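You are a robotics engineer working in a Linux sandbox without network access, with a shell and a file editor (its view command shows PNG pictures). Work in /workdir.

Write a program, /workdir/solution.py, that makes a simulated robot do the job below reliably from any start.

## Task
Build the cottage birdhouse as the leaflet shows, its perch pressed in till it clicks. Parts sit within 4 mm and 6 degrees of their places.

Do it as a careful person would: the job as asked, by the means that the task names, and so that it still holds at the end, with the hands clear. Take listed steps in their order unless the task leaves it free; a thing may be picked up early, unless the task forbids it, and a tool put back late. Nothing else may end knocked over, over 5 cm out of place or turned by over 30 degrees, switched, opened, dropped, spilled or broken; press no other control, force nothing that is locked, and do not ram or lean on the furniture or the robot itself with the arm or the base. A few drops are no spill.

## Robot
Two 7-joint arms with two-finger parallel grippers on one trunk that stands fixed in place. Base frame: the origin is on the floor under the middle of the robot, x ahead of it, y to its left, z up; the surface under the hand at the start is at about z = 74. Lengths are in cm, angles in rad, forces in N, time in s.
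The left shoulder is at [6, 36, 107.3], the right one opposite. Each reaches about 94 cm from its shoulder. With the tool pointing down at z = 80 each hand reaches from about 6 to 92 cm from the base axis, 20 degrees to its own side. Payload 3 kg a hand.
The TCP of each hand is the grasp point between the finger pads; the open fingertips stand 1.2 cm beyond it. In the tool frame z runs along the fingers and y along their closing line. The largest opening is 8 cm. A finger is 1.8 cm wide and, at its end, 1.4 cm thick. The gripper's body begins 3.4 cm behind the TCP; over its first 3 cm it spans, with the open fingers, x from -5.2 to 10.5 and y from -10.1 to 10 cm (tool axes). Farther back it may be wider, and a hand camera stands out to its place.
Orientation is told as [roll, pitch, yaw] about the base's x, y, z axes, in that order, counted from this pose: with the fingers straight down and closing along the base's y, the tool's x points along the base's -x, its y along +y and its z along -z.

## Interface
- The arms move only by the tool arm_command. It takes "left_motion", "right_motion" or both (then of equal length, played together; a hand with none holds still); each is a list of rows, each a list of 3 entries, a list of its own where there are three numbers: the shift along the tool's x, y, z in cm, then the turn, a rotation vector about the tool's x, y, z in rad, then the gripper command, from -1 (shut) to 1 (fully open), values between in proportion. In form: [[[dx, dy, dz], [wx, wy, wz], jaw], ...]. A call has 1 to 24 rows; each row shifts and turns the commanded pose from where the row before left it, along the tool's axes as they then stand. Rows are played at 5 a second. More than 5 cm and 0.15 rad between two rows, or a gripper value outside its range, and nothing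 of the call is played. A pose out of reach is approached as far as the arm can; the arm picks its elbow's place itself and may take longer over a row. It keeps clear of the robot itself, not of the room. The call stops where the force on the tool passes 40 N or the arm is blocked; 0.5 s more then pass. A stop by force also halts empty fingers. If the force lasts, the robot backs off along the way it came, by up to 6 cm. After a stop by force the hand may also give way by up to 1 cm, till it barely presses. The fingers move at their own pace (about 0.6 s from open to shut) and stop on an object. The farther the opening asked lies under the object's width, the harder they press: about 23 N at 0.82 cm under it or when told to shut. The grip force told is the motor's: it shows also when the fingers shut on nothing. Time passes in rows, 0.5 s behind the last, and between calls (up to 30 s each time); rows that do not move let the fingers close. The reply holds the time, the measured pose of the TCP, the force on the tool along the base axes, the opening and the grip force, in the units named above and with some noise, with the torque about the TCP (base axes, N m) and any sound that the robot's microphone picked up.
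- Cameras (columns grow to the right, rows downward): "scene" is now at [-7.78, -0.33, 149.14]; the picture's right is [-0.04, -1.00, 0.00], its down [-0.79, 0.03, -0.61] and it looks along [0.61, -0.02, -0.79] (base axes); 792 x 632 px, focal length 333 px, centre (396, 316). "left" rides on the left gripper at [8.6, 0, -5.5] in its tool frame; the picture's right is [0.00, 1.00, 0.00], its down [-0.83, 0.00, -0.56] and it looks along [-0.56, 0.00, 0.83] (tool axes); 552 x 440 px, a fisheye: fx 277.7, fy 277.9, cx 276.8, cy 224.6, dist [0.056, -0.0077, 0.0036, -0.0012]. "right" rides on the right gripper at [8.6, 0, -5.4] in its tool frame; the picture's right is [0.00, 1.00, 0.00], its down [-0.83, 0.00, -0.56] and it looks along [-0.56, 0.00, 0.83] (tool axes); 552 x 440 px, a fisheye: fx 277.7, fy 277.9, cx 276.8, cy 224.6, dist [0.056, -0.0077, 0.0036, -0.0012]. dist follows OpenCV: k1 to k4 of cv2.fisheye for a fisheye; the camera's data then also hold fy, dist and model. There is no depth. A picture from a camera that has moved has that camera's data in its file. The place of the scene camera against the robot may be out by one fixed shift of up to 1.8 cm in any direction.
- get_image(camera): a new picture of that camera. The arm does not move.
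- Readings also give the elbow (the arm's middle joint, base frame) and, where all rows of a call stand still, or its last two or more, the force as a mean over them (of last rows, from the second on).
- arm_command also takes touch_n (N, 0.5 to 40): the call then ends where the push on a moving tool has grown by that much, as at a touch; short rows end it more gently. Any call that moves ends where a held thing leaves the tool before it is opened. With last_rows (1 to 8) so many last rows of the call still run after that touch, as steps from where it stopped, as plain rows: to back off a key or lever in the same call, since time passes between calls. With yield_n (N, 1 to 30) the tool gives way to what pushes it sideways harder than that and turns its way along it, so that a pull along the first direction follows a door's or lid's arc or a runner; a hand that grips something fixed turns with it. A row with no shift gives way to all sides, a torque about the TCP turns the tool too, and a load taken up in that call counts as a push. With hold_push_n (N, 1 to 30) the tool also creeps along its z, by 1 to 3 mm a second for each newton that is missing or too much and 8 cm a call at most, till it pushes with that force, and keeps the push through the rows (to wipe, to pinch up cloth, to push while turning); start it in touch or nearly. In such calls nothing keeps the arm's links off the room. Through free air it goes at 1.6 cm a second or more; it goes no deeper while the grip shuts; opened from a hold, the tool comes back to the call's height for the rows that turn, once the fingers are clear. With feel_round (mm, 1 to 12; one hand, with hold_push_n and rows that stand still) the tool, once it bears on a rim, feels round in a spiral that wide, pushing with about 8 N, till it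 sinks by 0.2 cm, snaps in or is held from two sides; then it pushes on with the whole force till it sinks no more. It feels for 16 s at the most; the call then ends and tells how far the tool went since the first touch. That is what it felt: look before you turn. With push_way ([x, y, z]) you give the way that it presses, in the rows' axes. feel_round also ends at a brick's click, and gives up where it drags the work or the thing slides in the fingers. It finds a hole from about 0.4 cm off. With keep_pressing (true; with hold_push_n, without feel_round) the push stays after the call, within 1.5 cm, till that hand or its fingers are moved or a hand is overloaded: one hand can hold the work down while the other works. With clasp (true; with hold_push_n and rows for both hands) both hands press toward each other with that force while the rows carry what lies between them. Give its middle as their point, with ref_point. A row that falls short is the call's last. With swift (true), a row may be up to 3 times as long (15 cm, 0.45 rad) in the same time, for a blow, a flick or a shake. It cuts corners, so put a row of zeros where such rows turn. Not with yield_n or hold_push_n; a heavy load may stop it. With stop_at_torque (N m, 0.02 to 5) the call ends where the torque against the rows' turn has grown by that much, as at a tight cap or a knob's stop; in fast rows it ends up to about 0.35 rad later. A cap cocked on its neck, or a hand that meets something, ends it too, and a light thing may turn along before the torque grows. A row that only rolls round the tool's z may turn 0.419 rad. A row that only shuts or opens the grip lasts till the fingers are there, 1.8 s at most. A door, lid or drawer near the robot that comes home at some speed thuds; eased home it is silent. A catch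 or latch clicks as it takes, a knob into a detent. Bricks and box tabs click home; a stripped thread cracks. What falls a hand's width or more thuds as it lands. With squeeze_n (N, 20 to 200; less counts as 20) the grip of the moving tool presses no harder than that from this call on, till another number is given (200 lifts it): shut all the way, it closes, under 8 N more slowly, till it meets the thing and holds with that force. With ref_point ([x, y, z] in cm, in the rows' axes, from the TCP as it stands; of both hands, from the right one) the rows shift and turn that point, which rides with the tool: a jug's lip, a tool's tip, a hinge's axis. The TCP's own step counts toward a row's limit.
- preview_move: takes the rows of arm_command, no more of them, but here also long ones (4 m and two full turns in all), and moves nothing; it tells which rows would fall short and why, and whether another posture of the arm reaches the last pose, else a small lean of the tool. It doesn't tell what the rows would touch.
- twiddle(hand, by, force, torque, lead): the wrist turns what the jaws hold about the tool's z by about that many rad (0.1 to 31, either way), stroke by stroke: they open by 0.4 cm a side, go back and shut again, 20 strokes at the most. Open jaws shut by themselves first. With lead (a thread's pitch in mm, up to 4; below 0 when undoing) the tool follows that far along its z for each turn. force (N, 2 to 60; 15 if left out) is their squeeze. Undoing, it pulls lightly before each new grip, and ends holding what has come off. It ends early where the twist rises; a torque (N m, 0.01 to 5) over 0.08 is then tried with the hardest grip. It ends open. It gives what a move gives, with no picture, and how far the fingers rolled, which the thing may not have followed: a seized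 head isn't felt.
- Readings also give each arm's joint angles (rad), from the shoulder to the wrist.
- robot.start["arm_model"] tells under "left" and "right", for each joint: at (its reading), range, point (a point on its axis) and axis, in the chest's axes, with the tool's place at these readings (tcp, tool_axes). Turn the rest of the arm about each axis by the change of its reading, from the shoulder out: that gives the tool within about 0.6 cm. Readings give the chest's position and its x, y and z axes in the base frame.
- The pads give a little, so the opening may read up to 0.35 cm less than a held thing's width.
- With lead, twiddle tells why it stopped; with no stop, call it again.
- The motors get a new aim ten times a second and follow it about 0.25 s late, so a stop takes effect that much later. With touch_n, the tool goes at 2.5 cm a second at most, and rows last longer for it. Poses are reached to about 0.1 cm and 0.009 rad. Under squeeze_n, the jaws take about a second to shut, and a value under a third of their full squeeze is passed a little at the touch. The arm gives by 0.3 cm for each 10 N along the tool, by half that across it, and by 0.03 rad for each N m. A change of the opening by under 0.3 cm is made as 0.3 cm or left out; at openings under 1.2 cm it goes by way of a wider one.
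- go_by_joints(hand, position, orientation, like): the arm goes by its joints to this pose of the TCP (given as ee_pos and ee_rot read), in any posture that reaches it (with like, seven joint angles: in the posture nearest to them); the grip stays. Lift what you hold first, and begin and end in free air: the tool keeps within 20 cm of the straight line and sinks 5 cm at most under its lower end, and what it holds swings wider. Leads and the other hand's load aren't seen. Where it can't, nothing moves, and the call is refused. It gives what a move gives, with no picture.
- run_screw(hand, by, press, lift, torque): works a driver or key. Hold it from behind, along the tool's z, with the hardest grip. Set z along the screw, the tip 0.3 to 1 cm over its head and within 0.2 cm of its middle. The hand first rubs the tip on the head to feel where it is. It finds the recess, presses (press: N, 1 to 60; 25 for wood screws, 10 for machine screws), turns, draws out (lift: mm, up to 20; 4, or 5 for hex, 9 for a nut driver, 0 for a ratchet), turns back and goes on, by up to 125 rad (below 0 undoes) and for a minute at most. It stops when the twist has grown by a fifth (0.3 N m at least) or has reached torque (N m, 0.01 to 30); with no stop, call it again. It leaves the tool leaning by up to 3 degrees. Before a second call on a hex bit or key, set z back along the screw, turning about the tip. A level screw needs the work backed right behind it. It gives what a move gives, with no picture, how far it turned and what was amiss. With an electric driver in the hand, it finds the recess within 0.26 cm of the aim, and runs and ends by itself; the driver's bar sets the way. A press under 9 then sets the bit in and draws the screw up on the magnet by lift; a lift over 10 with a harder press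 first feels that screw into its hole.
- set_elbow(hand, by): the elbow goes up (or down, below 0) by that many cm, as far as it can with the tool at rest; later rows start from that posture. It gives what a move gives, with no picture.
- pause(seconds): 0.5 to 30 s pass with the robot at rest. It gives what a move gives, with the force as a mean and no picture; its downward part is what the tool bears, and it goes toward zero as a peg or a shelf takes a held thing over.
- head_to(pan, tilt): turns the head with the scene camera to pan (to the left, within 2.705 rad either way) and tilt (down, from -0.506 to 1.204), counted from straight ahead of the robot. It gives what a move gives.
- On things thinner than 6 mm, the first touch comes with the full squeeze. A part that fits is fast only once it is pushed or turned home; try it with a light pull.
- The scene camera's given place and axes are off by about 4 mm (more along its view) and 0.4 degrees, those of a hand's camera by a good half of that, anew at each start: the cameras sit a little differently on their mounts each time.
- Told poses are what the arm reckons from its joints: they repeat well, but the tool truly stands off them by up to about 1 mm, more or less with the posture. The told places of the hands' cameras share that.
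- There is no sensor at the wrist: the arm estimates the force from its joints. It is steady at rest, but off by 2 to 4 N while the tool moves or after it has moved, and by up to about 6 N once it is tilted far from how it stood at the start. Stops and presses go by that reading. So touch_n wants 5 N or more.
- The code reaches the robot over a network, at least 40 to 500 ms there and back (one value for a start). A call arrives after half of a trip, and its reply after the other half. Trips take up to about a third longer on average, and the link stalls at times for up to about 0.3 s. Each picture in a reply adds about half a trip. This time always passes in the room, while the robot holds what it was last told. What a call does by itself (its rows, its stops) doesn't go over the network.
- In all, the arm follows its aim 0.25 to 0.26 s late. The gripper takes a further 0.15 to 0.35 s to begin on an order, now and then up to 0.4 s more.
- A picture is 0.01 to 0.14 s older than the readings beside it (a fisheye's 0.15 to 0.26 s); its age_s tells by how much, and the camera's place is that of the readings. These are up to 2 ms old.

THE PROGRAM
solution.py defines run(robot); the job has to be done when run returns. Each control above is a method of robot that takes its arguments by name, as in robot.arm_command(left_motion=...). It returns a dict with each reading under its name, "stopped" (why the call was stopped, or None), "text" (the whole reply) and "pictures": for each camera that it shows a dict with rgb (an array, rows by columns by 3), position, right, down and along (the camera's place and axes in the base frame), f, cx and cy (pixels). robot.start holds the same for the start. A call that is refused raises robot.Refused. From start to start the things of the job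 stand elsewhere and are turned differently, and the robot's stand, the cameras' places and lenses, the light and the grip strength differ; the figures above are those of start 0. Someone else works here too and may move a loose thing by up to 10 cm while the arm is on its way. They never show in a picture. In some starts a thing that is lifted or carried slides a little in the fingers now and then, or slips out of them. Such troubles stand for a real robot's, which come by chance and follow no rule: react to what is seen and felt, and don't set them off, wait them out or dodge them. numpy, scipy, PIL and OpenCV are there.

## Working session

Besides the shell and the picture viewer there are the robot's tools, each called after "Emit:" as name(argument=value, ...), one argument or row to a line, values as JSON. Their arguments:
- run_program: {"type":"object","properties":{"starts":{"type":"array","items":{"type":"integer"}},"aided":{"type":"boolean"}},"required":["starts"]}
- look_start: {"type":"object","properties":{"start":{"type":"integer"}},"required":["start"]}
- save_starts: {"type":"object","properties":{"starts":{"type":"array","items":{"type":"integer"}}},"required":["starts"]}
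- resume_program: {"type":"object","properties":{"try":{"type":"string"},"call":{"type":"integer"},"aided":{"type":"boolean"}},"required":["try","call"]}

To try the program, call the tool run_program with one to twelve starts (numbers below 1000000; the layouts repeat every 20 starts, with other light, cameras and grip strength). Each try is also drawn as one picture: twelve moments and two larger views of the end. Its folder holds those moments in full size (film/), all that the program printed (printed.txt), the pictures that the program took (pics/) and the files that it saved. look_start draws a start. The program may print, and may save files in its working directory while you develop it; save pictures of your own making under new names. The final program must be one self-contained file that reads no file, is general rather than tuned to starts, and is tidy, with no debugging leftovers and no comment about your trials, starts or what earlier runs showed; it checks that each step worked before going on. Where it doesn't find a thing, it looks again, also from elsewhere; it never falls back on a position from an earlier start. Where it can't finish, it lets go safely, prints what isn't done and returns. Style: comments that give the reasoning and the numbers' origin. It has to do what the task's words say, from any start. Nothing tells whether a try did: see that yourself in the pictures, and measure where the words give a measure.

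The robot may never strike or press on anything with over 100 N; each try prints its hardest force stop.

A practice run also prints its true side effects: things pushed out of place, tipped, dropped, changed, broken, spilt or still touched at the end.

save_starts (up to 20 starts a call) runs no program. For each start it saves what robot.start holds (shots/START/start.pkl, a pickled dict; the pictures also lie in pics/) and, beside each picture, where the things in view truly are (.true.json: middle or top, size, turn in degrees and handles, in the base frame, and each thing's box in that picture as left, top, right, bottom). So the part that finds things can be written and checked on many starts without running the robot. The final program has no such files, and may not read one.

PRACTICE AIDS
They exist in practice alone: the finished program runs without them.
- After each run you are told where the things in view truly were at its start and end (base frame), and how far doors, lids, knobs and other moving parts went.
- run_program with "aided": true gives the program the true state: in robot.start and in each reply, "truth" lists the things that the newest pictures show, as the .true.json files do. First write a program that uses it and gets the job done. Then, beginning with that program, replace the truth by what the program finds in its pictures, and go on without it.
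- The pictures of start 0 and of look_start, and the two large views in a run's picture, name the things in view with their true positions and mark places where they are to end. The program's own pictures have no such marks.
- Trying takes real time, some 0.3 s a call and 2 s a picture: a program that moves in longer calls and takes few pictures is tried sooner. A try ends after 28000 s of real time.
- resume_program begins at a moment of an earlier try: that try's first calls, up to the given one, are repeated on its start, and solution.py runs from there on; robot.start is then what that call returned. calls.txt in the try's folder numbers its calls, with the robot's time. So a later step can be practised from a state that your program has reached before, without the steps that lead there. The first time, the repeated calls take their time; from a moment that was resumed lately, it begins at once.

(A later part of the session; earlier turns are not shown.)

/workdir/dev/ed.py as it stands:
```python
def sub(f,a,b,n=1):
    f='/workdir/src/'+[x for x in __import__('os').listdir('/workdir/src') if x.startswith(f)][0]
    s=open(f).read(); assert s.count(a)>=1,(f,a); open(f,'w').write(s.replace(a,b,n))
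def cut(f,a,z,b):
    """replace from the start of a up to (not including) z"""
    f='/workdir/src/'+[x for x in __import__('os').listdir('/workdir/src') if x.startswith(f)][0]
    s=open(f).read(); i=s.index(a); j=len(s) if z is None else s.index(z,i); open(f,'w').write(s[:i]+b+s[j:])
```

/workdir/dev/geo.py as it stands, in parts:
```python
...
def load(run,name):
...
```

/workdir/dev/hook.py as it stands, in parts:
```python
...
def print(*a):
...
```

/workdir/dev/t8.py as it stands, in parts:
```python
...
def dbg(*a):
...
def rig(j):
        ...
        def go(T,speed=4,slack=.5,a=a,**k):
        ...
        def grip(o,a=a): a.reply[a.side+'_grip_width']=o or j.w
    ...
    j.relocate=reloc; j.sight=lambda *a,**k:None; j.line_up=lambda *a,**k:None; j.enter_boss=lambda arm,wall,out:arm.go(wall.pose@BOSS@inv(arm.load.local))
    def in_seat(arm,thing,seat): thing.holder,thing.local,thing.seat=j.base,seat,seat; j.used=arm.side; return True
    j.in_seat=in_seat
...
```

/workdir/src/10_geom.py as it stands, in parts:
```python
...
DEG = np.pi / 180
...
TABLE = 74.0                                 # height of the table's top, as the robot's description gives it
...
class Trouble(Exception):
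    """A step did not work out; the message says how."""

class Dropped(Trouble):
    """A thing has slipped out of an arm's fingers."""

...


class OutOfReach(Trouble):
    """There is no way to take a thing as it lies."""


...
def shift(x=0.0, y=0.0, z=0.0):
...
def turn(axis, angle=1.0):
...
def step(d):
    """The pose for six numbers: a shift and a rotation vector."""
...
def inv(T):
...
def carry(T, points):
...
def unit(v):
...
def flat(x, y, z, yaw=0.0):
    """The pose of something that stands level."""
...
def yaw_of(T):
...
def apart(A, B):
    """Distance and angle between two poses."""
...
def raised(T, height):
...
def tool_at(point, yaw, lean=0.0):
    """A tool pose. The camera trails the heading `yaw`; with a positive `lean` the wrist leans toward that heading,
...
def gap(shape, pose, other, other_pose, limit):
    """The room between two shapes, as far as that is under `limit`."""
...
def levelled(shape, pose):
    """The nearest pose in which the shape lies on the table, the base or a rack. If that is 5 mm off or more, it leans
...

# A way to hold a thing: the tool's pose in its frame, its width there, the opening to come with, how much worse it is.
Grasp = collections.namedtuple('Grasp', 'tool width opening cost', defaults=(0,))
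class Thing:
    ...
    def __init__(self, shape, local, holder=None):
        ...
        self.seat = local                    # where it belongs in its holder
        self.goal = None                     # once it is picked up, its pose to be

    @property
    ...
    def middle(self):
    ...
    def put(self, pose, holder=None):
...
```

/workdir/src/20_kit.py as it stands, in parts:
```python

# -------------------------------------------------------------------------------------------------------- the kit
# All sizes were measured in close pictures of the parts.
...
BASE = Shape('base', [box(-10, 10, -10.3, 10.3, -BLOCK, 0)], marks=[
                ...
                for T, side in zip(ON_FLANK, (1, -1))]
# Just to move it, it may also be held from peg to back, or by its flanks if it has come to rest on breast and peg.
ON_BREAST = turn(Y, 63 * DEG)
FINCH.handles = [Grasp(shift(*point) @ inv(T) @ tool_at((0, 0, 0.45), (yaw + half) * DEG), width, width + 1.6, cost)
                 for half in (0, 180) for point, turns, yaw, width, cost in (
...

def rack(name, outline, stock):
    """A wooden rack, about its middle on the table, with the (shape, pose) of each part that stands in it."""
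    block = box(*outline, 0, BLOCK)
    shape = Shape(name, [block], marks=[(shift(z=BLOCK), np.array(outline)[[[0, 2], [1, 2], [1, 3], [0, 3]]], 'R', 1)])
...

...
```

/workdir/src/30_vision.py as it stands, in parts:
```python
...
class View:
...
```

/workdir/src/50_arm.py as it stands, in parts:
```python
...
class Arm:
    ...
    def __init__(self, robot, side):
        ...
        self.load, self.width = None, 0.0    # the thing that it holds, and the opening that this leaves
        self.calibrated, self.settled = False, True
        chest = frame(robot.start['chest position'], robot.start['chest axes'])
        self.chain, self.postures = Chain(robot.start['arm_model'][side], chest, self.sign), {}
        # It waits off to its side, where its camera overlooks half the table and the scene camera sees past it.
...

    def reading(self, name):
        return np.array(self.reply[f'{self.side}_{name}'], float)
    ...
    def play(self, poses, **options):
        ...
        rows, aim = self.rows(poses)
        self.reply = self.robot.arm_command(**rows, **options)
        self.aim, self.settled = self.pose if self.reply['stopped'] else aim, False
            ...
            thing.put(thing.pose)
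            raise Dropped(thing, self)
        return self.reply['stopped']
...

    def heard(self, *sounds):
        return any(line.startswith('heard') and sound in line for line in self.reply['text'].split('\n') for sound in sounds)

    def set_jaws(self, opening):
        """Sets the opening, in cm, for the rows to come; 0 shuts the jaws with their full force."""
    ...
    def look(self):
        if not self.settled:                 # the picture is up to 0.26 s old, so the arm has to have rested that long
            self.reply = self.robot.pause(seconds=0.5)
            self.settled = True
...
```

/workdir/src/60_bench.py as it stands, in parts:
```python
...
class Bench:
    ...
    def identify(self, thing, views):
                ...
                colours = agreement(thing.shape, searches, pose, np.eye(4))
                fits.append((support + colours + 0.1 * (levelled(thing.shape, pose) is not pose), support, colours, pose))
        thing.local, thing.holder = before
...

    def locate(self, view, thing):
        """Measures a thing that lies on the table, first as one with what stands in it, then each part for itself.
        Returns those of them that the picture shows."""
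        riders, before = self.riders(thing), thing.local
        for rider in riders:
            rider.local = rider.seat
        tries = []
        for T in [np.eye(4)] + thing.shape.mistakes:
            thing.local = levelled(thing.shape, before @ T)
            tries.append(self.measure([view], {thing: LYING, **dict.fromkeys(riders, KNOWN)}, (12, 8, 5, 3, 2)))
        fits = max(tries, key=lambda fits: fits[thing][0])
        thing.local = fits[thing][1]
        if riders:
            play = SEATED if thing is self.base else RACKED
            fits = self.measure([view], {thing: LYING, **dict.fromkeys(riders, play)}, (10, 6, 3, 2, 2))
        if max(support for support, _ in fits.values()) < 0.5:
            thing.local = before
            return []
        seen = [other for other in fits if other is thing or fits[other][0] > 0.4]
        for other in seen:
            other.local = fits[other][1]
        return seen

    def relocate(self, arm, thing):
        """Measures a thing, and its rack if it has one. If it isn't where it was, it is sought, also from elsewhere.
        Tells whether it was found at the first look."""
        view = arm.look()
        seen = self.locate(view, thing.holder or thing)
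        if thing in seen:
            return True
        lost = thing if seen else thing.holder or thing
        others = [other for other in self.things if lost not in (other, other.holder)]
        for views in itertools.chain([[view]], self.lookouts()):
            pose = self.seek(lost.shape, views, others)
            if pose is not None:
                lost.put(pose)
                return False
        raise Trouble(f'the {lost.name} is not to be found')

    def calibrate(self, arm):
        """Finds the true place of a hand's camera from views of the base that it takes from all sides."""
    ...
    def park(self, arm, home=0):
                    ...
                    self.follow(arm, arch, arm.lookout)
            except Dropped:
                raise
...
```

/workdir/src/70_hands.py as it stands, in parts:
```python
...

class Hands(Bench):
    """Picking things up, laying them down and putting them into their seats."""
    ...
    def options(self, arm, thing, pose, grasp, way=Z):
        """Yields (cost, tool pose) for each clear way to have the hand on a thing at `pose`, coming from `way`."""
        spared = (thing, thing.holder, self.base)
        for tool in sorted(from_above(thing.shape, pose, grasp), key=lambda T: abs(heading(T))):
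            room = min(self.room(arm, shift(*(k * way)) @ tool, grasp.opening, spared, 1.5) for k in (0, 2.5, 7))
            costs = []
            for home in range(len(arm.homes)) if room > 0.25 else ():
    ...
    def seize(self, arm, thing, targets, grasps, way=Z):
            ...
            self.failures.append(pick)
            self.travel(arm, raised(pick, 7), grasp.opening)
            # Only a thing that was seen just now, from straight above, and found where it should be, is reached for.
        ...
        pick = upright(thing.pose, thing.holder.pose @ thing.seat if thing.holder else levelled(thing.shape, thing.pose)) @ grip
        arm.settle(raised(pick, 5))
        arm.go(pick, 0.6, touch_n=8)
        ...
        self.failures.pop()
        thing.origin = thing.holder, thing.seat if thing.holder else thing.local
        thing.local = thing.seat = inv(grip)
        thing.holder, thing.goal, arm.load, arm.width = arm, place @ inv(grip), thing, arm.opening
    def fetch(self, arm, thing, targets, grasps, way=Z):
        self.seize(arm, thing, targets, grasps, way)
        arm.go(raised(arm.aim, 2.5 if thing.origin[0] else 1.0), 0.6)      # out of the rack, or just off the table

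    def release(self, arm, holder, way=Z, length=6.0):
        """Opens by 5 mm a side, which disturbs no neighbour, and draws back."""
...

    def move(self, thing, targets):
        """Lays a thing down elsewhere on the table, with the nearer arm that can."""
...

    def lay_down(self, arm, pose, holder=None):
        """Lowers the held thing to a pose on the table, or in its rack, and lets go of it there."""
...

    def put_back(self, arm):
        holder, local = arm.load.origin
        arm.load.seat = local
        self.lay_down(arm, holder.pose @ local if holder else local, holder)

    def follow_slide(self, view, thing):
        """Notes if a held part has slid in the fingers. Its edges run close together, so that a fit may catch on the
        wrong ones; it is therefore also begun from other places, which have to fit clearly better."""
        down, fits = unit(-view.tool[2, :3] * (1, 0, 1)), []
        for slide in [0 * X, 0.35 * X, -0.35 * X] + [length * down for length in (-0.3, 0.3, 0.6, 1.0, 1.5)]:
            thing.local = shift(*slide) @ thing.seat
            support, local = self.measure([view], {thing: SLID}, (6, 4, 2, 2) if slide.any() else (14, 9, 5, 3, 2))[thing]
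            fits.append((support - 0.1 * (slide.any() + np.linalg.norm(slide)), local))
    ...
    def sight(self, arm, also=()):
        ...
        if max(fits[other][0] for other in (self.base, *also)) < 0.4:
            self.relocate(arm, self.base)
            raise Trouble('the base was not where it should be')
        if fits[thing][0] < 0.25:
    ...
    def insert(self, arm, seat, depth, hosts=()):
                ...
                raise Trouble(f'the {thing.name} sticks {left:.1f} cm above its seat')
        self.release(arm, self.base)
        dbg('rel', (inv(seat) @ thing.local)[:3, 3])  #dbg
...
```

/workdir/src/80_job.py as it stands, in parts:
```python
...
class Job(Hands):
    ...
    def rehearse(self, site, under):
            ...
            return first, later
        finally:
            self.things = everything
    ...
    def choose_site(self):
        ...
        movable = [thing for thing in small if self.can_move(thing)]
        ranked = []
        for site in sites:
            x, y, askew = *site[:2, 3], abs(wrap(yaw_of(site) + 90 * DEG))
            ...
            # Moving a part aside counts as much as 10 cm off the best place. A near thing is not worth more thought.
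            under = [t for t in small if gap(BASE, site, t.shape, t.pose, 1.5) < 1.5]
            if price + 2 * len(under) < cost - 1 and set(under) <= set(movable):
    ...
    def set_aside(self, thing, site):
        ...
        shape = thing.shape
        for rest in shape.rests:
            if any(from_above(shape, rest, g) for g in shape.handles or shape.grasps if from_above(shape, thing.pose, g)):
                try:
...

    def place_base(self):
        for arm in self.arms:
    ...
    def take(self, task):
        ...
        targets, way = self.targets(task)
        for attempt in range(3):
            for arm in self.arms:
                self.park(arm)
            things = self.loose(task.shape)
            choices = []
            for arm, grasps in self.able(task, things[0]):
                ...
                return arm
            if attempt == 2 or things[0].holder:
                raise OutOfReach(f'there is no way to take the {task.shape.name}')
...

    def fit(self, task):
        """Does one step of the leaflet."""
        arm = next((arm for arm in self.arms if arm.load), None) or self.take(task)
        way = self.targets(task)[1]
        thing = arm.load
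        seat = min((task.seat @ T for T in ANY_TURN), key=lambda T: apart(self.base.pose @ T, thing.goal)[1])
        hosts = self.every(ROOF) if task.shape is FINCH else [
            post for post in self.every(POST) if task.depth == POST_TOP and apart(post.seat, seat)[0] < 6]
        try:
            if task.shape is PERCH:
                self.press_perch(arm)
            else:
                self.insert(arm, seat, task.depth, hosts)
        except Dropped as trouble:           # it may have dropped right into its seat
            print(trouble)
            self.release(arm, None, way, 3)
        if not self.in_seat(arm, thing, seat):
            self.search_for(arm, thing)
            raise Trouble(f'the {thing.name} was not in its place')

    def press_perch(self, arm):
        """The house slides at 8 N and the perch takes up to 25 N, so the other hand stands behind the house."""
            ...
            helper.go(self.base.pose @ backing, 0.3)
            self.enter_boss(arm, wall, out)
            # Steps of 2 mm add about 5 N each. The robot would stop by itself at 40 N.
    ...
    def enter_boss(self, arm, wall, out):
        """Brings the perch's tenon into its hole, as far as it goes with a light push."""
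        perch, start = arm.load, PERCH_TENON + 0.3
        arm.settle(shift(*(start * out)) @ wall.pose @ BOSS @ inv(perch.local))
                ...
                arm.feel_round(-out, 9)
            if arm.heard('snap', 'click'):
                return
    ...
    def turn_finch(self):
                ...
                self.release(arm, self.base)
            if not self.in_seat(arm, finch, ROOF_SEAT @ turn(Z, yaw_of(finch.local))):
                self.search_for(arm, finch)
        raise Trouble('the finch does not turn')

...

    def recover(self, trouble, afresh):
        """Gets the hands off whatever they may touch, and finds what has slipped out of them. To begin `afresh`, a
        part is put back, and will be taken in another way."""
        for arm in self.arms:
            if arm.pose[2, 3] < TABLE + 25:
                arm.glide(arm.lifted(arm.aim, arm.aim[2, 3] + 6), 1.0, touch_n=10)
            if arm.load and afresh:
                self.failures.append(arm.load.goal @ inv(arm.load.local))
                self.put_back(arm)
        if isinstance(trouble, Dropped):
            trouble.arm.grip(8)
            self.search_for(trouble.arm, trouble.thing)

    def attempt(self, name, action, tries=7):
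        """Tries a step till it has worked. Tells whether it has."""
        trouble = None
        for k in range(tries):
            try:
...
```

```bash
cd /workdir && cat > /tmp/e2.py <<'E'
exec(open('/workdir/dev/ed.py').read())
sub('10',"""        self.goal = None                     # once it is picked up, its pose to be
""","""        self.origin = self.goal = None       # once it is picked up: where it lay level, if it did, and its pose to be
""")
# ---- kit: handles
sub('20',"""# Just to move it, it may also be held from peg to back, or by its flanks if it has come to rest on breast and peg.
ON_BREAST = turn(Y, 63 * DEG)
""","""# If it has come to rest on breast and peg, it is held by its flanks, and the hand halves that tilt.
ON_BREAST = turn(Y, 63 * DEG)
FINCH.grasps.append(Grasp(tool_at((0, 0, 1.95), 0, -32 * DEG), 1.8, 3.4))
# Just to move it, it may also be held from peg to back.
""")
sub('20',"""

def rack(""","""

def handles(shape, points, yaws, width, back):
    \"\"\"Ways to hold a shape only to move it: at each point from all round the closing line, as far as the hand's body
    clears it. The TCP stays `back` short of the point, which keeps the fingertips off what the shape lies on.\"\"\"
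    tools = [tool_at(point, yaw * DEG, lean * DEG) @ shift(z=-back)
             for point in points for yaw in yaws for lean in range(-180, 180, 45)]
    return [Grasp(T, width, min(width + 1.6, 7.4)) for T in tools if gap(HAND, T, shape, np.eye(4), 1) > 0.3]


def rack(""")
s=open('/workdir/src/20_kit.py').read(); i=s.index('\n\ndef handles('); j=s.index('\n\ndef rack(')
h=s[i:j]; s=s[:i]+s[j:]+h+'''

# A hand that leans by 45 degrees, first one way and then the other, gives a thing a quarter turn. Its fingertips then
# reach 1.5 below the TCP.
CAKE.handles = CAKE.grasps + handles(CAKE, [(0, 0, 1.5)], [0], 3.0, 0.3)
PLUG.handles = PLUG.grasps + handles(PLUG, [(0, 0, 1.5)], [0], 4.4, 0.3)
POST.handles = handles(POST, [(0, 0, z) for z in (POST_TOP - 2, 6, 2)], [0], 2.2, 0.75)
FENCE.handles = FENCE.grasps + handles(FENCE, [(0, 0, 3.0)], [90], 6.0, 1.8) + handles(FENCE, [(0, 0, 3.0)], [90], 6.0, 1.0)
for part, half, eaves, yaws in ((WINDOW, 4.35, 11, [0]), (GABLE, 4.85, 12, [0]), (ENTRANCE, 4.85, 12, [0, 180])):
    rim = [(side * (half - 1.4), 0, z) for side in (-1, 1) for z in (eaves - 1.4, eaves / 2, 1.4)]
    part.handles = part.grasps + handles(part, rim, yaws, 0.6, 0)
'''
open('/workdir/src/20_kit.py','w').write(s)
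# ---- arm: sounds
sub('50',"""        self.calibrated, self.settled = False, True
""","""        self.calibrated, self.settled = False, True
        self.clicks = 0                      # how often a click was heard while it moved or waited
""")
sub('50',"self.reply = self.robot.arm_command(**rows, **options)","self.note(self.robot.arm_command(**rows, **options))")
sub('50',"self.reply = self.robot.pause(seconds=0.5)","self.note(self.robot.pause(seconds=0.5))")
cut('50',"    def heard(","    def set_jaws","")
sub('50',"    def reading(self","""    def note(self, reply):
        self.reply = reply
        self.clicks += any(line.startswith('heard') and ('snap' in line or 'click' in line)
                           for line in reply['text'].split('\\n'))

    def reading(self""")
# ---- bench
cut('60',"    def locate(","    # ------------------------------------------------------------------------------------------- moving about".replace('------------------------------------------------------------------------------------------- ','----------------------------------------------------------------------------------------------- '),'''    def locate(self, view, thing):
        """Measures a thing together with what it stands in, or what stands in it: first as one, then each part for
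        itself. Returns those of them that the picture shows."""
        whole = thing.holder or thing
        riders, before, searches = self.riders(whole), whole.local, self.searches([view], self.lookalikes(thing))

        def colours():
            return agreement(thing.shape, searches, thing.pose, np.eye(4))

        for rider in riders:
            rider.local = rider.seat
        tries = []
        for T in [np.eye(4)] + whole.shape.mistakes:
            whole.local = levelled(whole.shape, before @ T)
            fits = self.measure([view], {whole: LYING, **dict.fromkeys(riders, KNOWN)}, (12, 8, 5, 3, 2))
            whole.local = fits[whole][1]
            tries.append((fits[whole][0] + colours(), fits))
        fits = max(tries, key=lambda t: t[0])[1]
        whole.local = fits[whole][1]
        if riders:
            play = SEATED if whole is self.base else RACKED
            fits = self.measure([view], {whole: LYING, **dict.fromkeys(riders, play)}, (10, 6, 3, 2, 2))
            whole.local = fits[whole][1]
        if whole.shape.stock and thing is not whole:               # its top may lean farther than one fit reaches
            for lean in (0.03, -0.03):
                thing.local = thing.seat @ turn(X, lean)
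                fits[thing] = max(fits[thing], self.measure([view], {thing: RACKED})[thing], key=lambda fit: fit[0])
        thing.local = fits[thing][1]
        # A part that is there shows at least 0.7 of its edges; its empty seat may show 0.4 of them, but not its colour.
        shown = {other: fits[other][0] > 0.5 for other in fits}
        shown[thing] = fits[thing][0] > 0.3 and fits[thing][0] + 0.4 * colours() > 0.6
        dbg('locate', getattr(view, 'n', ''), thing.name, round(fits[thing][0], 2), round(colours(), 2), np.round([t[0] for t in tries], 2), shown[thing])  #dbg
        for rider in riders:
            rider.local = fits[rider][1] if shown[rider] else rider.seat
        if not any(shown.values()):
            whole.local = before
        return [other for other in fits if shown[other]]

    def relocate(self, arm, thing):
        """Measures a thing; if it isn't where it was, it is sought. Tells whether it was found at the first look."""
        seen = self.locate(arm.look(), thing)
        if thing not in seen:
            self.seek(thing if seen else thing.holder or thing)
        return thing in seen

    def circle(self, arm, point, stations):
        """Views of a point from those of the stations, given as (yaw, lean, distance), that the hand can get to."""
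        views = []
        for yaw, lean, distance in stations:
            for extra in (0, 5, 10):
                T = arm.eye_on(point, distance + extra, -arm.sign * yaw * DEG, lean * DEG)
                if arm.posture(T) is not None and min(self.room(arm, T), self.arm_room(arm, arm.posture(T))) > 2.5:
                    self.travel(arm, T)
                    views.append(arm.look())
                    break
        return views

    def close_views(self, thing):
        """Views of where a thing is thought to be, from far enough to clear it however it stands."""
        views, point = [], np.r_[thing.middle[:2], TABLE + 2]
        for arm in sorted(self.arms, key=lambda arm: -arm.sign * (point[1] - 5)):
            if len(views) < 2 and not arm.load:
                self.park(self.partner(arm))
                if not arm.calibrated and thing is not self.base:
                    self.calibrate(arm)
                views += self.circle(arm, point, ((0, 25, 30), (-55, 0, 30), (55, 0, 30), (130, 10, 30)))
        return views

    def seek(self, thing):
        """Finds a thing that has fallen or been moved: round where it was last, or else anywhere on the table."""
        thing.put(flat(*thing.pose[:2, 3], 0, yaw_of(thing.pose)) @ thing.shape.rests[0])
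        for views in itertools.chain([self.close_views(thing)], self.lookouts()):
            for again in (True, False):
                support, colours, pose = self.identify(thing, views) if views else (0, 0, None)
                dbg('seek', thing.name, [getattr(v, 'n', '') for v in views], round(support, 2), round(colours, 2), None if pose is None else (carry(pose, thing.shape.middle).round(1), pose[2, :3].round(2), levelled(thing.shape, pose) is not pose))  #dbg
                if colours < 0.3:
                    break
                thing.put(pose)
                if support > 0.5 and sum(np.linalg.norm(view.pose[:3, 3] - thing.middle) < 42 for view in views) > 1:
                    return
                views = self.close_views(thing) if again else []
        raise Lost(thing)

    def calibrate(self, arm):
        """Finds the true place of a hand's camera from views of the base that it takes from all sides. If the base is
        out of its reach as yet, the told place has to do for the time being."""
        views = self.circle(arm, self.base.pose[:3, 3].copy(), (
            (0, 10, 36), (0, 25, 22), (60, 15, 22), (120, 15, 22), (170, 0, 28), (-60, 15, 22), (-90, -10, 28), (0, 0, 23)))
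        if len(views) > 2:
            if not self.locate(views[0], self.base):
                raise Lost(self.base)
            pose = levelled(BASE, self.base.pose)
            others = [(thing.shape, thing.pose) for thing in self.things if thing is not self.base]
            x, support = align([(view, BASE, view.screens + others) for view in views],
                               lambda x: [inv(view.pose @ step(x[6:])) @ pose @ step(x[:6]) for view in views],
                               (0.5, 0.5, 0.1, 0.002, 0.002, 0.03) + (0.3,) * 3 + (0.006,) * 3, (12, 8, 5, 3, 2, 2))
            dbg('calib', arm.side, x.round(3), support.round(2))  #dbg
            if np.median(support) < 0.6:
                raise Trouble(f'the views of the {arm.side} camera do not agree')
            self.base.local, arm.mount, arm.calibrated = pose @ step(x[:6]), arm.mount @ step(x[6:]), True
        self.park(arm)

''')
cut('10',"class Dropped(","class OutOfReach",'''class Lost(Trouble):
    """A thing is not where it was thought to be."""

    def __init__(self, thing, how='is not where it should be'):
        super().__init__(f'the {thing.name} {how}')
        self.thing = thing


''')
sub('50',"raise Dropped(thing, self)","raise Lost(thing, 'has slipped out of the fingers')")
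sub('60',"except Dropped:","except Lost:")
sub('60',"""        raise Lost(thing)

    def calibrate""","""        raise Lost(thing, 'is not to be found')

    def calibrate""")
# ---- hands
sub('70','''class Hands(Bench):''','''def between_pads(way, tool):
    """The direction nearest to `way` in which the hand can go without its pads brushing what stands between them."""
    return unit(way - tool[:3, 1] * (way @ tool[:3, 1]))


class Hands(Bench):''')
cut('70',"        spared = (thing, thing.holder, self.base)","            costs = []",'''        blocks = [other for other in self.things if other is not thing and (other is self.base or other.shape.stock)]
        jaws = fingers(grasp.opening)
        for tool in sorted(from_above(thing.shape, pose, grasp), key=lambda T: abs(heading(T))):
            # The fingertips may all but touch the table, the base and the racks; all else is given some room.
            if carry(tool, jaws.corners)[:, 2].min() < TABLE + 0.04 or any(
                    gap(body, tool, block.shape, block.pose, least) < least
                    for block in blocks for body, least in ((jaws, 0.04), (HAND, 0.3))):
                continue
            room = min(self.room(arm, shift(*(k * between_pads(way, tool))) @ tool, grasp.opening, [thing, *blocks], 1.5)
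                       for k in (0, 2.5, 7))
''')
sub('70',"self.travel(arm, raised(pick, 7), grasp.opening)","self.travel(arm, shift(*(7 * between_pads(Z, pick))) @ pick, grasp.opening)")
sub('70',"arm.settle(raised(pick, 5))","arm.settle(shift(*(5 * between_pads(Z, pick))) @ pick)")
sub('70',"""        thing.origin = thing.holder, thing.seat if thing.holder else thing.local
""","""        thing.origin = thing.pose if not thing.holder and abs(levelled(thing.shape, thing.pose)[2, 3] - thing.pose[2, 3]) < 1e-9 else None
""".replace("""thing.pose if not thing.holder and abs(levelled(thing.shape, thing.pose)[2, 3] - thing.pose[2, 3]) < 1e-9 else None""","None if thing.holder or leans(thing.shape, thing.pose) else thing.pose"))
sub('10',"# A way to hold a thing","""def leans(shape, pose):
    return levelled(shape, pose) is pose


# A way to hold a thing""")
sub('60',"0.1 * (levelled(thing.shape, pose) is not pose)","0.1 * (not leans(thing.shape, pose))")
sub('70',"arm.go(raised(arm.aim, 2.5 if thing.origin[0] else 1.0), 0.6)      # out of the rack, or just off the table","arm.go(raised(arm.aim, 1.0 if thing is self.base else 2.5), 0.6)   # the racks' slots are up to 1.6 deep")
cut('70',"    def lay_down(","    def follow_slide",'''    def lay_down(self, arm, pose):
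        """Lowers the held thing to a pose on the table till it is felt to touch, and lets go of it there."""
        thing = arm.load
        self.travel(arm, raised(pose, 1.5) @ inv(thing.local))
        arm.feel(-Z, 1.6, 0.2, 7)
        arm.load = None
        thing.put(pose)
        self.release(arm)

''')
cut('70',"    def release(","    def move(",'''    def release(self, arm, way=Z, length=6.0):
        """Opens by 5 mm a side, which disturbs no neighbour, and draws back. What it held is left on the base."""
        if arm.load:
            arm.load.put(arm.load.pose, self.base)
            arm.load = None
        arm.grip(arm.width + 1.0)
        arm.go(shift(*(length * way)) @ arm.aim, 1.5)

''')
sub('70',"self.release(arm, self.base)","self.release(arm)")
sub('70',"""            self.relocate(arm, self.base)
            raise Trouble('the base was not where it should be')""","""            raise Lost(self.base)""")
cut('70',"    def in_seat(",None,'''    def check_seat(self, arm, thing, seat):
        """Looks, also from farther up, whether a part that has left the hand sits in its seat."""
        thing.local = thing.seat = seat
        for height in (0, 5):
            arm.go(raised(arm.aim, height), 2.0, slack=1.5)
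            if thing in self.locate(arm.look(), thing):
                return
        raise Lost(thing, 'is not seen in its seat')
''')
# ---- job
sub('80',"""        for rest in shape.rests:
            if any""","""        for rest in shape.rests + shape.falls:
            if any""")
sub('80',"    def place_base(self):",'''    def put_back(self, arm):
        """Sets the held thing down where it lay, or else on a free spot."""
        thing = arm.load
        grasp = Grasp(inv(thing.local), arm.width, arm.width + 1.0)
        rests = [rest for rest in thing.shape.rests + thing.shape.falls if from_above(thing.shape, rest, grasp)]
        spots = (pose for rest in rests for pose in itertools.islice(self.spots(thing, rest, self.base.pose), 40))
        for pose in itertools.chain([] if thing.origin is None else [thing.origin], spots):
            for _, tool in self.options(arm, thing, pose, grasp):
                return self.lay_down(arm, tool @ thing.local)
        raise Trouble(f'there is nowhere to put the {thing.name} down')

    def place_base(self):''')
sub('80',"under = [t for t in small if gap(BASE, site, t.shape, t.pose, 1.5) < 1.5]","under = [t for t in small if gap(BASE, site, t.shape, t.pose, 1.5) < 1.5 or t in on_top]")
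sub('80',"        ranked = []\n","        on_top = [thing for thing in small if gap(BASE, here, thing.shape, thing.pose, 0.2) < 0.2]\n        ranked = []\n")
cut('80',"        for attempt in range(3):\n            for arm in self.arms:\n                self.park(arm)\n            things","            choices = []","""        for attempt in range(4):
            for arm in self.arms:
                self.park(arm)
            # A part that has got out of its rack may be in the way, so it goes first.
            things = [thing for thing in self.loose(task.shape) if not thing.holder] or self.loose(task.shape)
""")
sub('80',"if attempt == 2 or things[0].holder:","if attempt == 3 or things[0].holder:")
cut('80',"    def fit(self","    def press_perch",'''    def fit(self, task):
        """Does one step of the leaflet."""
        def seat_for(pose):
            return min((task.seat @ T for T in ANY_TURN), key=lambda T: apart(self.base.pose @ T, pose)[1])

        for thing in self.loose(task.shape):                       # a part may have dropped right into its seat
            if not thing.holder and apart(thing.pose, self.base.pose @ task.seat)[0] < 0.35 and thing.pose[2, 2] > 0.995:
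                thing.seat = seat_for(thing.pose)
                return thing.put(thing.pose, self.base)
        arm = next((arm for arm in self.arms if arm.load), None) or self.take(task)
        thing, seat = arm.load, seat_for(arm.load.goal)
        if task.shape is PERCH:
            self.press_perch(arm)
        else:
            self.insert(arm, seat, task.depth, self.every(ROOF) if task.shape is FINCH else [
                post for post in self.every(POST) if task.depth == POST_TOP and apart(post.seat, seat)[0] < 6])
        self.check_seat(arm, thing, seat)

''')
cut('80',"            self.enter_boss(arm, wall, out)","        finally:",'''            clicks = arm.clicks
            self.enter_boss(arm, wall, out)
            # Steps of 2 mm add about 5 N each. The robot would stop by itself at 40 N.
            rest = arm.reading('force') @ out - 7
            for _ in range(14):
                if arm.clicks > clicks or arm.reading('force') @ out - rest > 32:
                    break
                arm.glide(shift(*(-0.2 * out)) @ arm.aim, 0.2)
                dbg('press', arm.pose[:3, 3], arm.reading('force'), arm.reply[helper.side + '_force'], arm.opening)  #dbg
            if arm.clicks == clicks:
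                arm.feel_round(-out, 30)
            self.clicked = arm.clicks > clicks
            arm.glide(shift(*((0.3 if self.clicked else 3) * out)) @ arm.pose, 0.2)
            if not self.clicked:
                raise Trouble('the perch does not click')
            self.release(arm, out, 3)
''')
sub('80',"perch, start = arm.load, PERCH_TENON + 0.3","perch, start, clicks = arm.load, PERCH_TENON + 0.3, arm.clicks")
sub('80',"if arm.heard('snap', 'click'):","if arm.clicks > clicks:")
sub('80',"self.release(arm, self.base)","self.release(arm)")
sub('80',"""            if not self.in_seat(arm, finch, ROOF_SEAT @ turn(Z, yaw_of(finch.local))):
                self.search_for(arm, finch)
""","""            self.check_seat(arm, finch, ROOF_SEAT @ turn(Z, yaw_of(finch.local)))
""")
cut('80',"    def recover(","    def attempt(",'''    def recover(self, trouble, afresh):
        """Gets the hands off whatever they may touch, and finds what has been lost. To begin `afresh`, a part is put
        back, and will be taken in another way."""
        lost = trouble.thing if isinstance(trouble, Lost) else None
        for arm in self.arms:
            if not arm.load and arm.jaw == -1:
                arm.grip(arm.width + 1.0)
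            if arm.pose[2, 3] < TABLE + 30:
                arm.glide(arm.lifted(arm.aim, arm.aim[2, 3] + 6), 1.0, touch_n=10)
        if lost:
            self.seek(lost)
        for arm in self.arms:
            if arm.load and afresh:
                self.failures.append(arm.load.goal @ inv(arm.load.local))
                self.put_back(arm)

''')
E
python3 /tmp/e2.py && python3 dev/mk.py && python3 - <<'E'
import sys; sys.path.insert(0,'dev')
from tools import *
for s in (CAKE,POST,FENCE,WINDOW,GABLE,ENTRANCE): print(s.name,len(s.handles))
print([(g.tool[:3,3].round(1).tolist(),g.tool[:3,2].round(1).tolist()) for g in POST.handles if g.tool[0,2]>=-.01]); print([(g.tool[:3,3].round(1).tolist(),g.tool[:3,2].round(1).tolist()) for g in FENCE.handles if g.tool[1,2]>=-.01])
E
cat dev/dry.sh; cat dev/t8.py | head -50
```

```text
built
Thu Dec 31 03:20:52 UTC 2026
seed cake 9
corner post 17
picket fence 18
window wall 17
gable wall 13
entrance wall 26
[([-0.5, 0.0, 8.1], [0.7, 0.0, 0.7]), ([-0.8, 0.0, 8.6], [1.0, 0.0, -0.0]), ([-0.5, 0.0, 9.1], [0.7, 0.0, -0.7]), ([0.0, 0.0, 9.4], [0.0, 0.0, -1.0]), ([-0.5, 0.0, 5.5], [0.7, 0.0, 0.7]), ([-0.8, 0.0, 6.0], [1.0, 0.0, -0.0]), ([-0.5, 0.0, 6.5], [0.7, 0.0, -0.7]), ([-0.0, 0.0, 1.2], [0.0, 0.0, 1.0]), ([-0.5, 0.0, 1.5], [0.7, 0.0, 0.7]), ([-0.8, 0.0, 2.0], [1.0, 0.0, -0.0])]
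[([0.0, 0.0, 4.7], [0.0, 0.3, -0.9]), ([0.0, 0.0, 4.7], [0.0, 0.5, -0.9]), ([-0.0, -0.0, 1.2], [0.0, 0.0, 1.0]), ([-0.0, -1.3, 1.7], [0.0, 0.7, 0.7]), ([-0.0, -1.8, 3.0], [0.0, 1.0, -0.0]), ([-0.0, -1.3, 4.3], [0.0, 0.7, -0.7]), ([0.0, 0.0, 4.8], [0.0, 0.0, -1.0]), ([-0.0, -0.0, 2.0], [0.0, 0.0, 1.0]), ([-0.0, -0.7, 2.3], [0.0, 0.7, 0.7]), ([-0.0, -1.0, 3.0], [0.0, 1.0, -0.0]), ([-0.0, -0.7, 3.7], [0.0, 0.7, -0.7]), ([0.0, 0.0, 4.0], [0.0, 0.0, -1.0])]
cd /workdir; A=${1:-0}; python3 dev/t8.py $(seq $A $((A+9))) > /tmp/a.txt 2>&1 & python3 dev/t8.py $(seq $((A+10)) $((A+19))) > /tmp/b.txt 2>&1; wait; cat /tmp/a.txt /tmp/b.txt | sed 's/picket //g; s/corner //g; s/there is //g; s/ wall//g; s/site //' | cut -c1-220
# offline dry run of planning and travel on the true layouts
exec(open('/workdir/dev/tools.py').read())
import io,contextlib
def dbg(*a):
    if a[0]=='detour': print('detour',end=' ')
OffRobot.Refused=KeyError
def invented(k):
    """a layout made of the table-relative places of the real ones, each thing from another"""
    rng=np.random.default_rng(k); js=invented.js=getattr(invented,'js',None) or [offline(i) for i in range(20)]
    j=offline(int(rng.integers(20))); tops=[t for t in j.things if t.holder is None]
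    while True:
        done=[]
        for t in sorted(tops,key=lambda t:(t.shape is not LEAFLET,-t.shape.radius)):
            for _ in range(200 if t.shape is not LEAFLET else 0):
                o=js[rng.integers(20)]; T=shift(*(j.table[0]-o.table[0]))@o.every(t.shape)[0].pose
                free=t.shape in (BASE,ROOF,FINCH)
                t.local=about(carry(T,t.shape.middle),flat(*rng.normal(0,2,2),0,rng.uniform(-3.2,3.2) if free else rng.normal(0,.1)))@T
                if within(carry(t.pose,t.shape.corners)[:,:2],j.table,1.5) and all(gap(t.shape,t.pose,u.shape,u.pose,3)>=2.5 for u in done): break
            else:
                if t.shape is not LEAFLET: break
            done.append(t)
        else: return j
def rig(j):
    for a in j.arms:
        def go(T,speed=4,slack=.5,a=a,**k):
            tr=a.chain.follow(a.joints,stations([a.aim,T],2,.1))
            if tr is None: raise Trouble('kinematics')
            a.aim=T; a.reply[a.side+'_joint angles']=tr[-1]; a.reply[a.side+'_ee_pos']=T[:3,3]; a.reply[a.side+'_ee_rot']=Rotation.from_matrix(T[:3,:3]@DOWN[:3,:3]).as_euler('xyz')
            j.least=min(j.least,min(a.chain.slack(q) for q in tr))
        def grip(o,a=a): a.reply[a.side+'_grip_width']=o or j.w
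        def home(k,a=a,go=go):
            if apart(a.aim,a.lookout)[0]>1: print('jump',end=' ')
            a.aim=a.lookout; a.reply[a.side+'_joint angles']=a.homes[k]; go(a.lookout,a=a)
        a.go=a.glide=a.settle=go; a.grip=grip; a.go_home=home; a.calibrated=True; go(a.lookout)
        a.feel=lambda way,l,s,f,go=go,a=a:(go(shift(*(way*(l-.05)))@a.aim),0)[1]
        a.heard=lambda *s:True
    plan=j.plan
    def p(*a,**k):
        r=plan(*a,**k)
        if r: j.w=r.grasp.width; j.g=r
        return r
    j.plan=p
    def reloc(arm,t):
        if t.shape is FINCH and t.holder is None and abs(t.pose[2,1])<.5 and t.origin: t.local=flat(*t.pose[:2,3],0,1.)@FINCH.rests[0]
        return True
    j.relocate=reloc; j.sight=lambda *a,**k:None; j.line_up=lambda *a,**k:None; j.enter_boss=lambda arm,wall,out:arm.go(wall.pose@BOSS@inv(arm.load.local))
    def in_seat(arm,thing,seat): thing.holder,thing.local,thing.seat=j.base,seat,seat; j.used=arm.side; return True
    j.in_seat=in_seat
    cs=j.choose_site
    def c():
```

```bash
cd /workdir && ls && wc -l src/*.py && cat dev/t8.py dev/dry.sh
```

```text
__pycache__
build.sh
dev
pics
runs
shots
solution.py
src
start0
view
   319 src/10_geom.py
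   186 src/20_kit.py
   154 src/30_vision.py
   180 src/40_find.py
   264 src/50_arm.py
   319 src/60_bench.py
   234 src/70_hands.py
   352 src/80_job.py
  2008 total
# offline dry run of planning and travel on the true layouts
exec(open('/workdir/dev/tools.py').read())
import io,contextlib
def dbg(*a):
    if a[0]=='detour': print('detour',end=' ')
OffRobot.Refused=KeyError
def invented(k):
    """a layout made of the table-relative places of the real ones, each thing from another"""
    rng=np.random.default_rng(k); js=invented.js=getattr(invented,'js',None) or [offline(i) for i in range(20)]
    j=offline(int(rng.integers(20))); tops=[t for t in j.things if t.holder is None]
    while True:
        done=[]
        for t in sorted(tops,key=lambda t:(t.shape is not LEAFLET,-t.shape.radius)):
            for _ in range(200 if t.shape is not LEAFLET else 0):
                o=js[rng.integers(20)]; T=shift(*(j.table[0]-o.table[0]))@o.every(t.shape)[0].pose
                free=t.shape in (BASE,ROOF,FINCH)
                t.local=about(carry(T,t.shape.middle),flat(*rng.normal(0,2,2),0,rng.uniform(-3.2,3.2) if free else rng.normal(0,.1)))@T
                if within(carry(t.pose,t.shape.corners)[:,:2],j.table,1.5) and all(gap(t.shape,t.pose,u.shape,u.pose,3)>=2.5 for u in done): break
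            else:
                if t.shape is not LEAFLET: break
            done.append(t)
        else: return j
def rig(j):
    for a in j.arms:
        def go(T,speed=4,slack=.5,a=a,**k):
            tr=a.chain.follow(a.joints,stations([a.aim,T],2,.1))
            if tr is None: raise Trouble('kinematics')
            a.aim=T; a.reply[a.side+'_joint angles']=tr[-1]; a.reply[a.side+'_ee_pos']=T[:3,3]; a.reply[a.side+'_ee_rot']=Rotation.from_matrix(T[:3,:3]@DOWN[:3,:3]).as_euler('xyz')
            j.least=min(j.least,min(a.chain.slack(q) for q in tr))
        def grip(o,a=a): a.reply[a.side+'_grip_width']=o or j.w
        def home(k,a=a,go=go):
            if apart(a.aim,a.lookout)[0]>1: print('jump',end=' ')
            a.aim=a.lookout; a.reply[a.side+'_joint angles']=a.homes[k]; go(a.lookout,a=a)
        a.go=a.glide=a.settle=go; a.grip=grip; a.go_home=home; a.calibrated=True; go(a.lookout)
        a.feel=lambda way,l,s,f,go=go,a=a:(go(shift(*(way*(l-.05)))@a.aim),0)[1]
        a.heard=lambda *s:True
    plan=j.plan
    def p(*a,**k):
        r=plan(*a,**k)
        if r: j.w=r.grasp.width; j.g=r
        return r
    j.plan=p
    def reloc(arm,t):
        if t.shape is FINCH and t.holder is None and abs(t.pose[2,1])<.5 and t.origin: t.local=flat(*t.pose[:2,3],0,1.)@FINCH.rests[0]
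        return True
    j.relocate=reloc; j.sight=lambda *a,**k:None; j.line_up=lambda *a,**k:None; j.enter_boss=lambda arm,wall,out:arm.go(wall.pose@BOSS@inv(arm.load.local))
    def in_seat(arm,thing,seat): thing.holder,thing.local,thing.seat=j.base,seat,seat; j.used=arm.side; return True
    j.in_seat=in_seat
    cs=j.choose_site
    def c():
        t=time.time(); s,b=cs(); print('site',s[:2,3].round(),round(yaw_of(s)/DEG),[x.name[-5:] for x in b],'%.0fs'%(time.time()-t),end=' '); return s,b
    j.choose_site=c
def dry(k,j=None):
    j=j or (offline(k) if k<20 else invented(k)); j.least=9; rig(j); print(k,end=': ')
    for (name,act),task in zip(j.steps()[1:],[None]+STEPS+[None]):
        j.least=9
        with contextlib.redirect_stdout(io.StringIO()) as out: ok=j.attempt(name,act,4)
        print(out.getvalue().replace('\n',';')[:130],end='')
        if not ok: print('FAIL',name,DBG.get('why'),end=''); break
        if task and j.used!=task.side: print(f'[{name}: {j.used}]',end=' ')
        if j.least<.03: print(f'({name} slack {j.least:.2f})',end=' ')
    print(flush=True); return j
if __name__=='__main__':
    for k in map(int,sys.argv[1:]): dry(k)
cd /workdir; A=${1:-0}; python3 dev/t8.py $(seq $A $((A+9))) > /tmp/a.txt 2>&1 & python3 dev/t8.py $(seq $((A+10)) $((A+19))) > /tmp/b.txt 2>&1; wait; cat /tmp/a.txt /tmp/b.txt | sed 's/picket //g; s/corner //g; s/there is //g; s/ wall//g; s/site //' | cut -c1-220
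```

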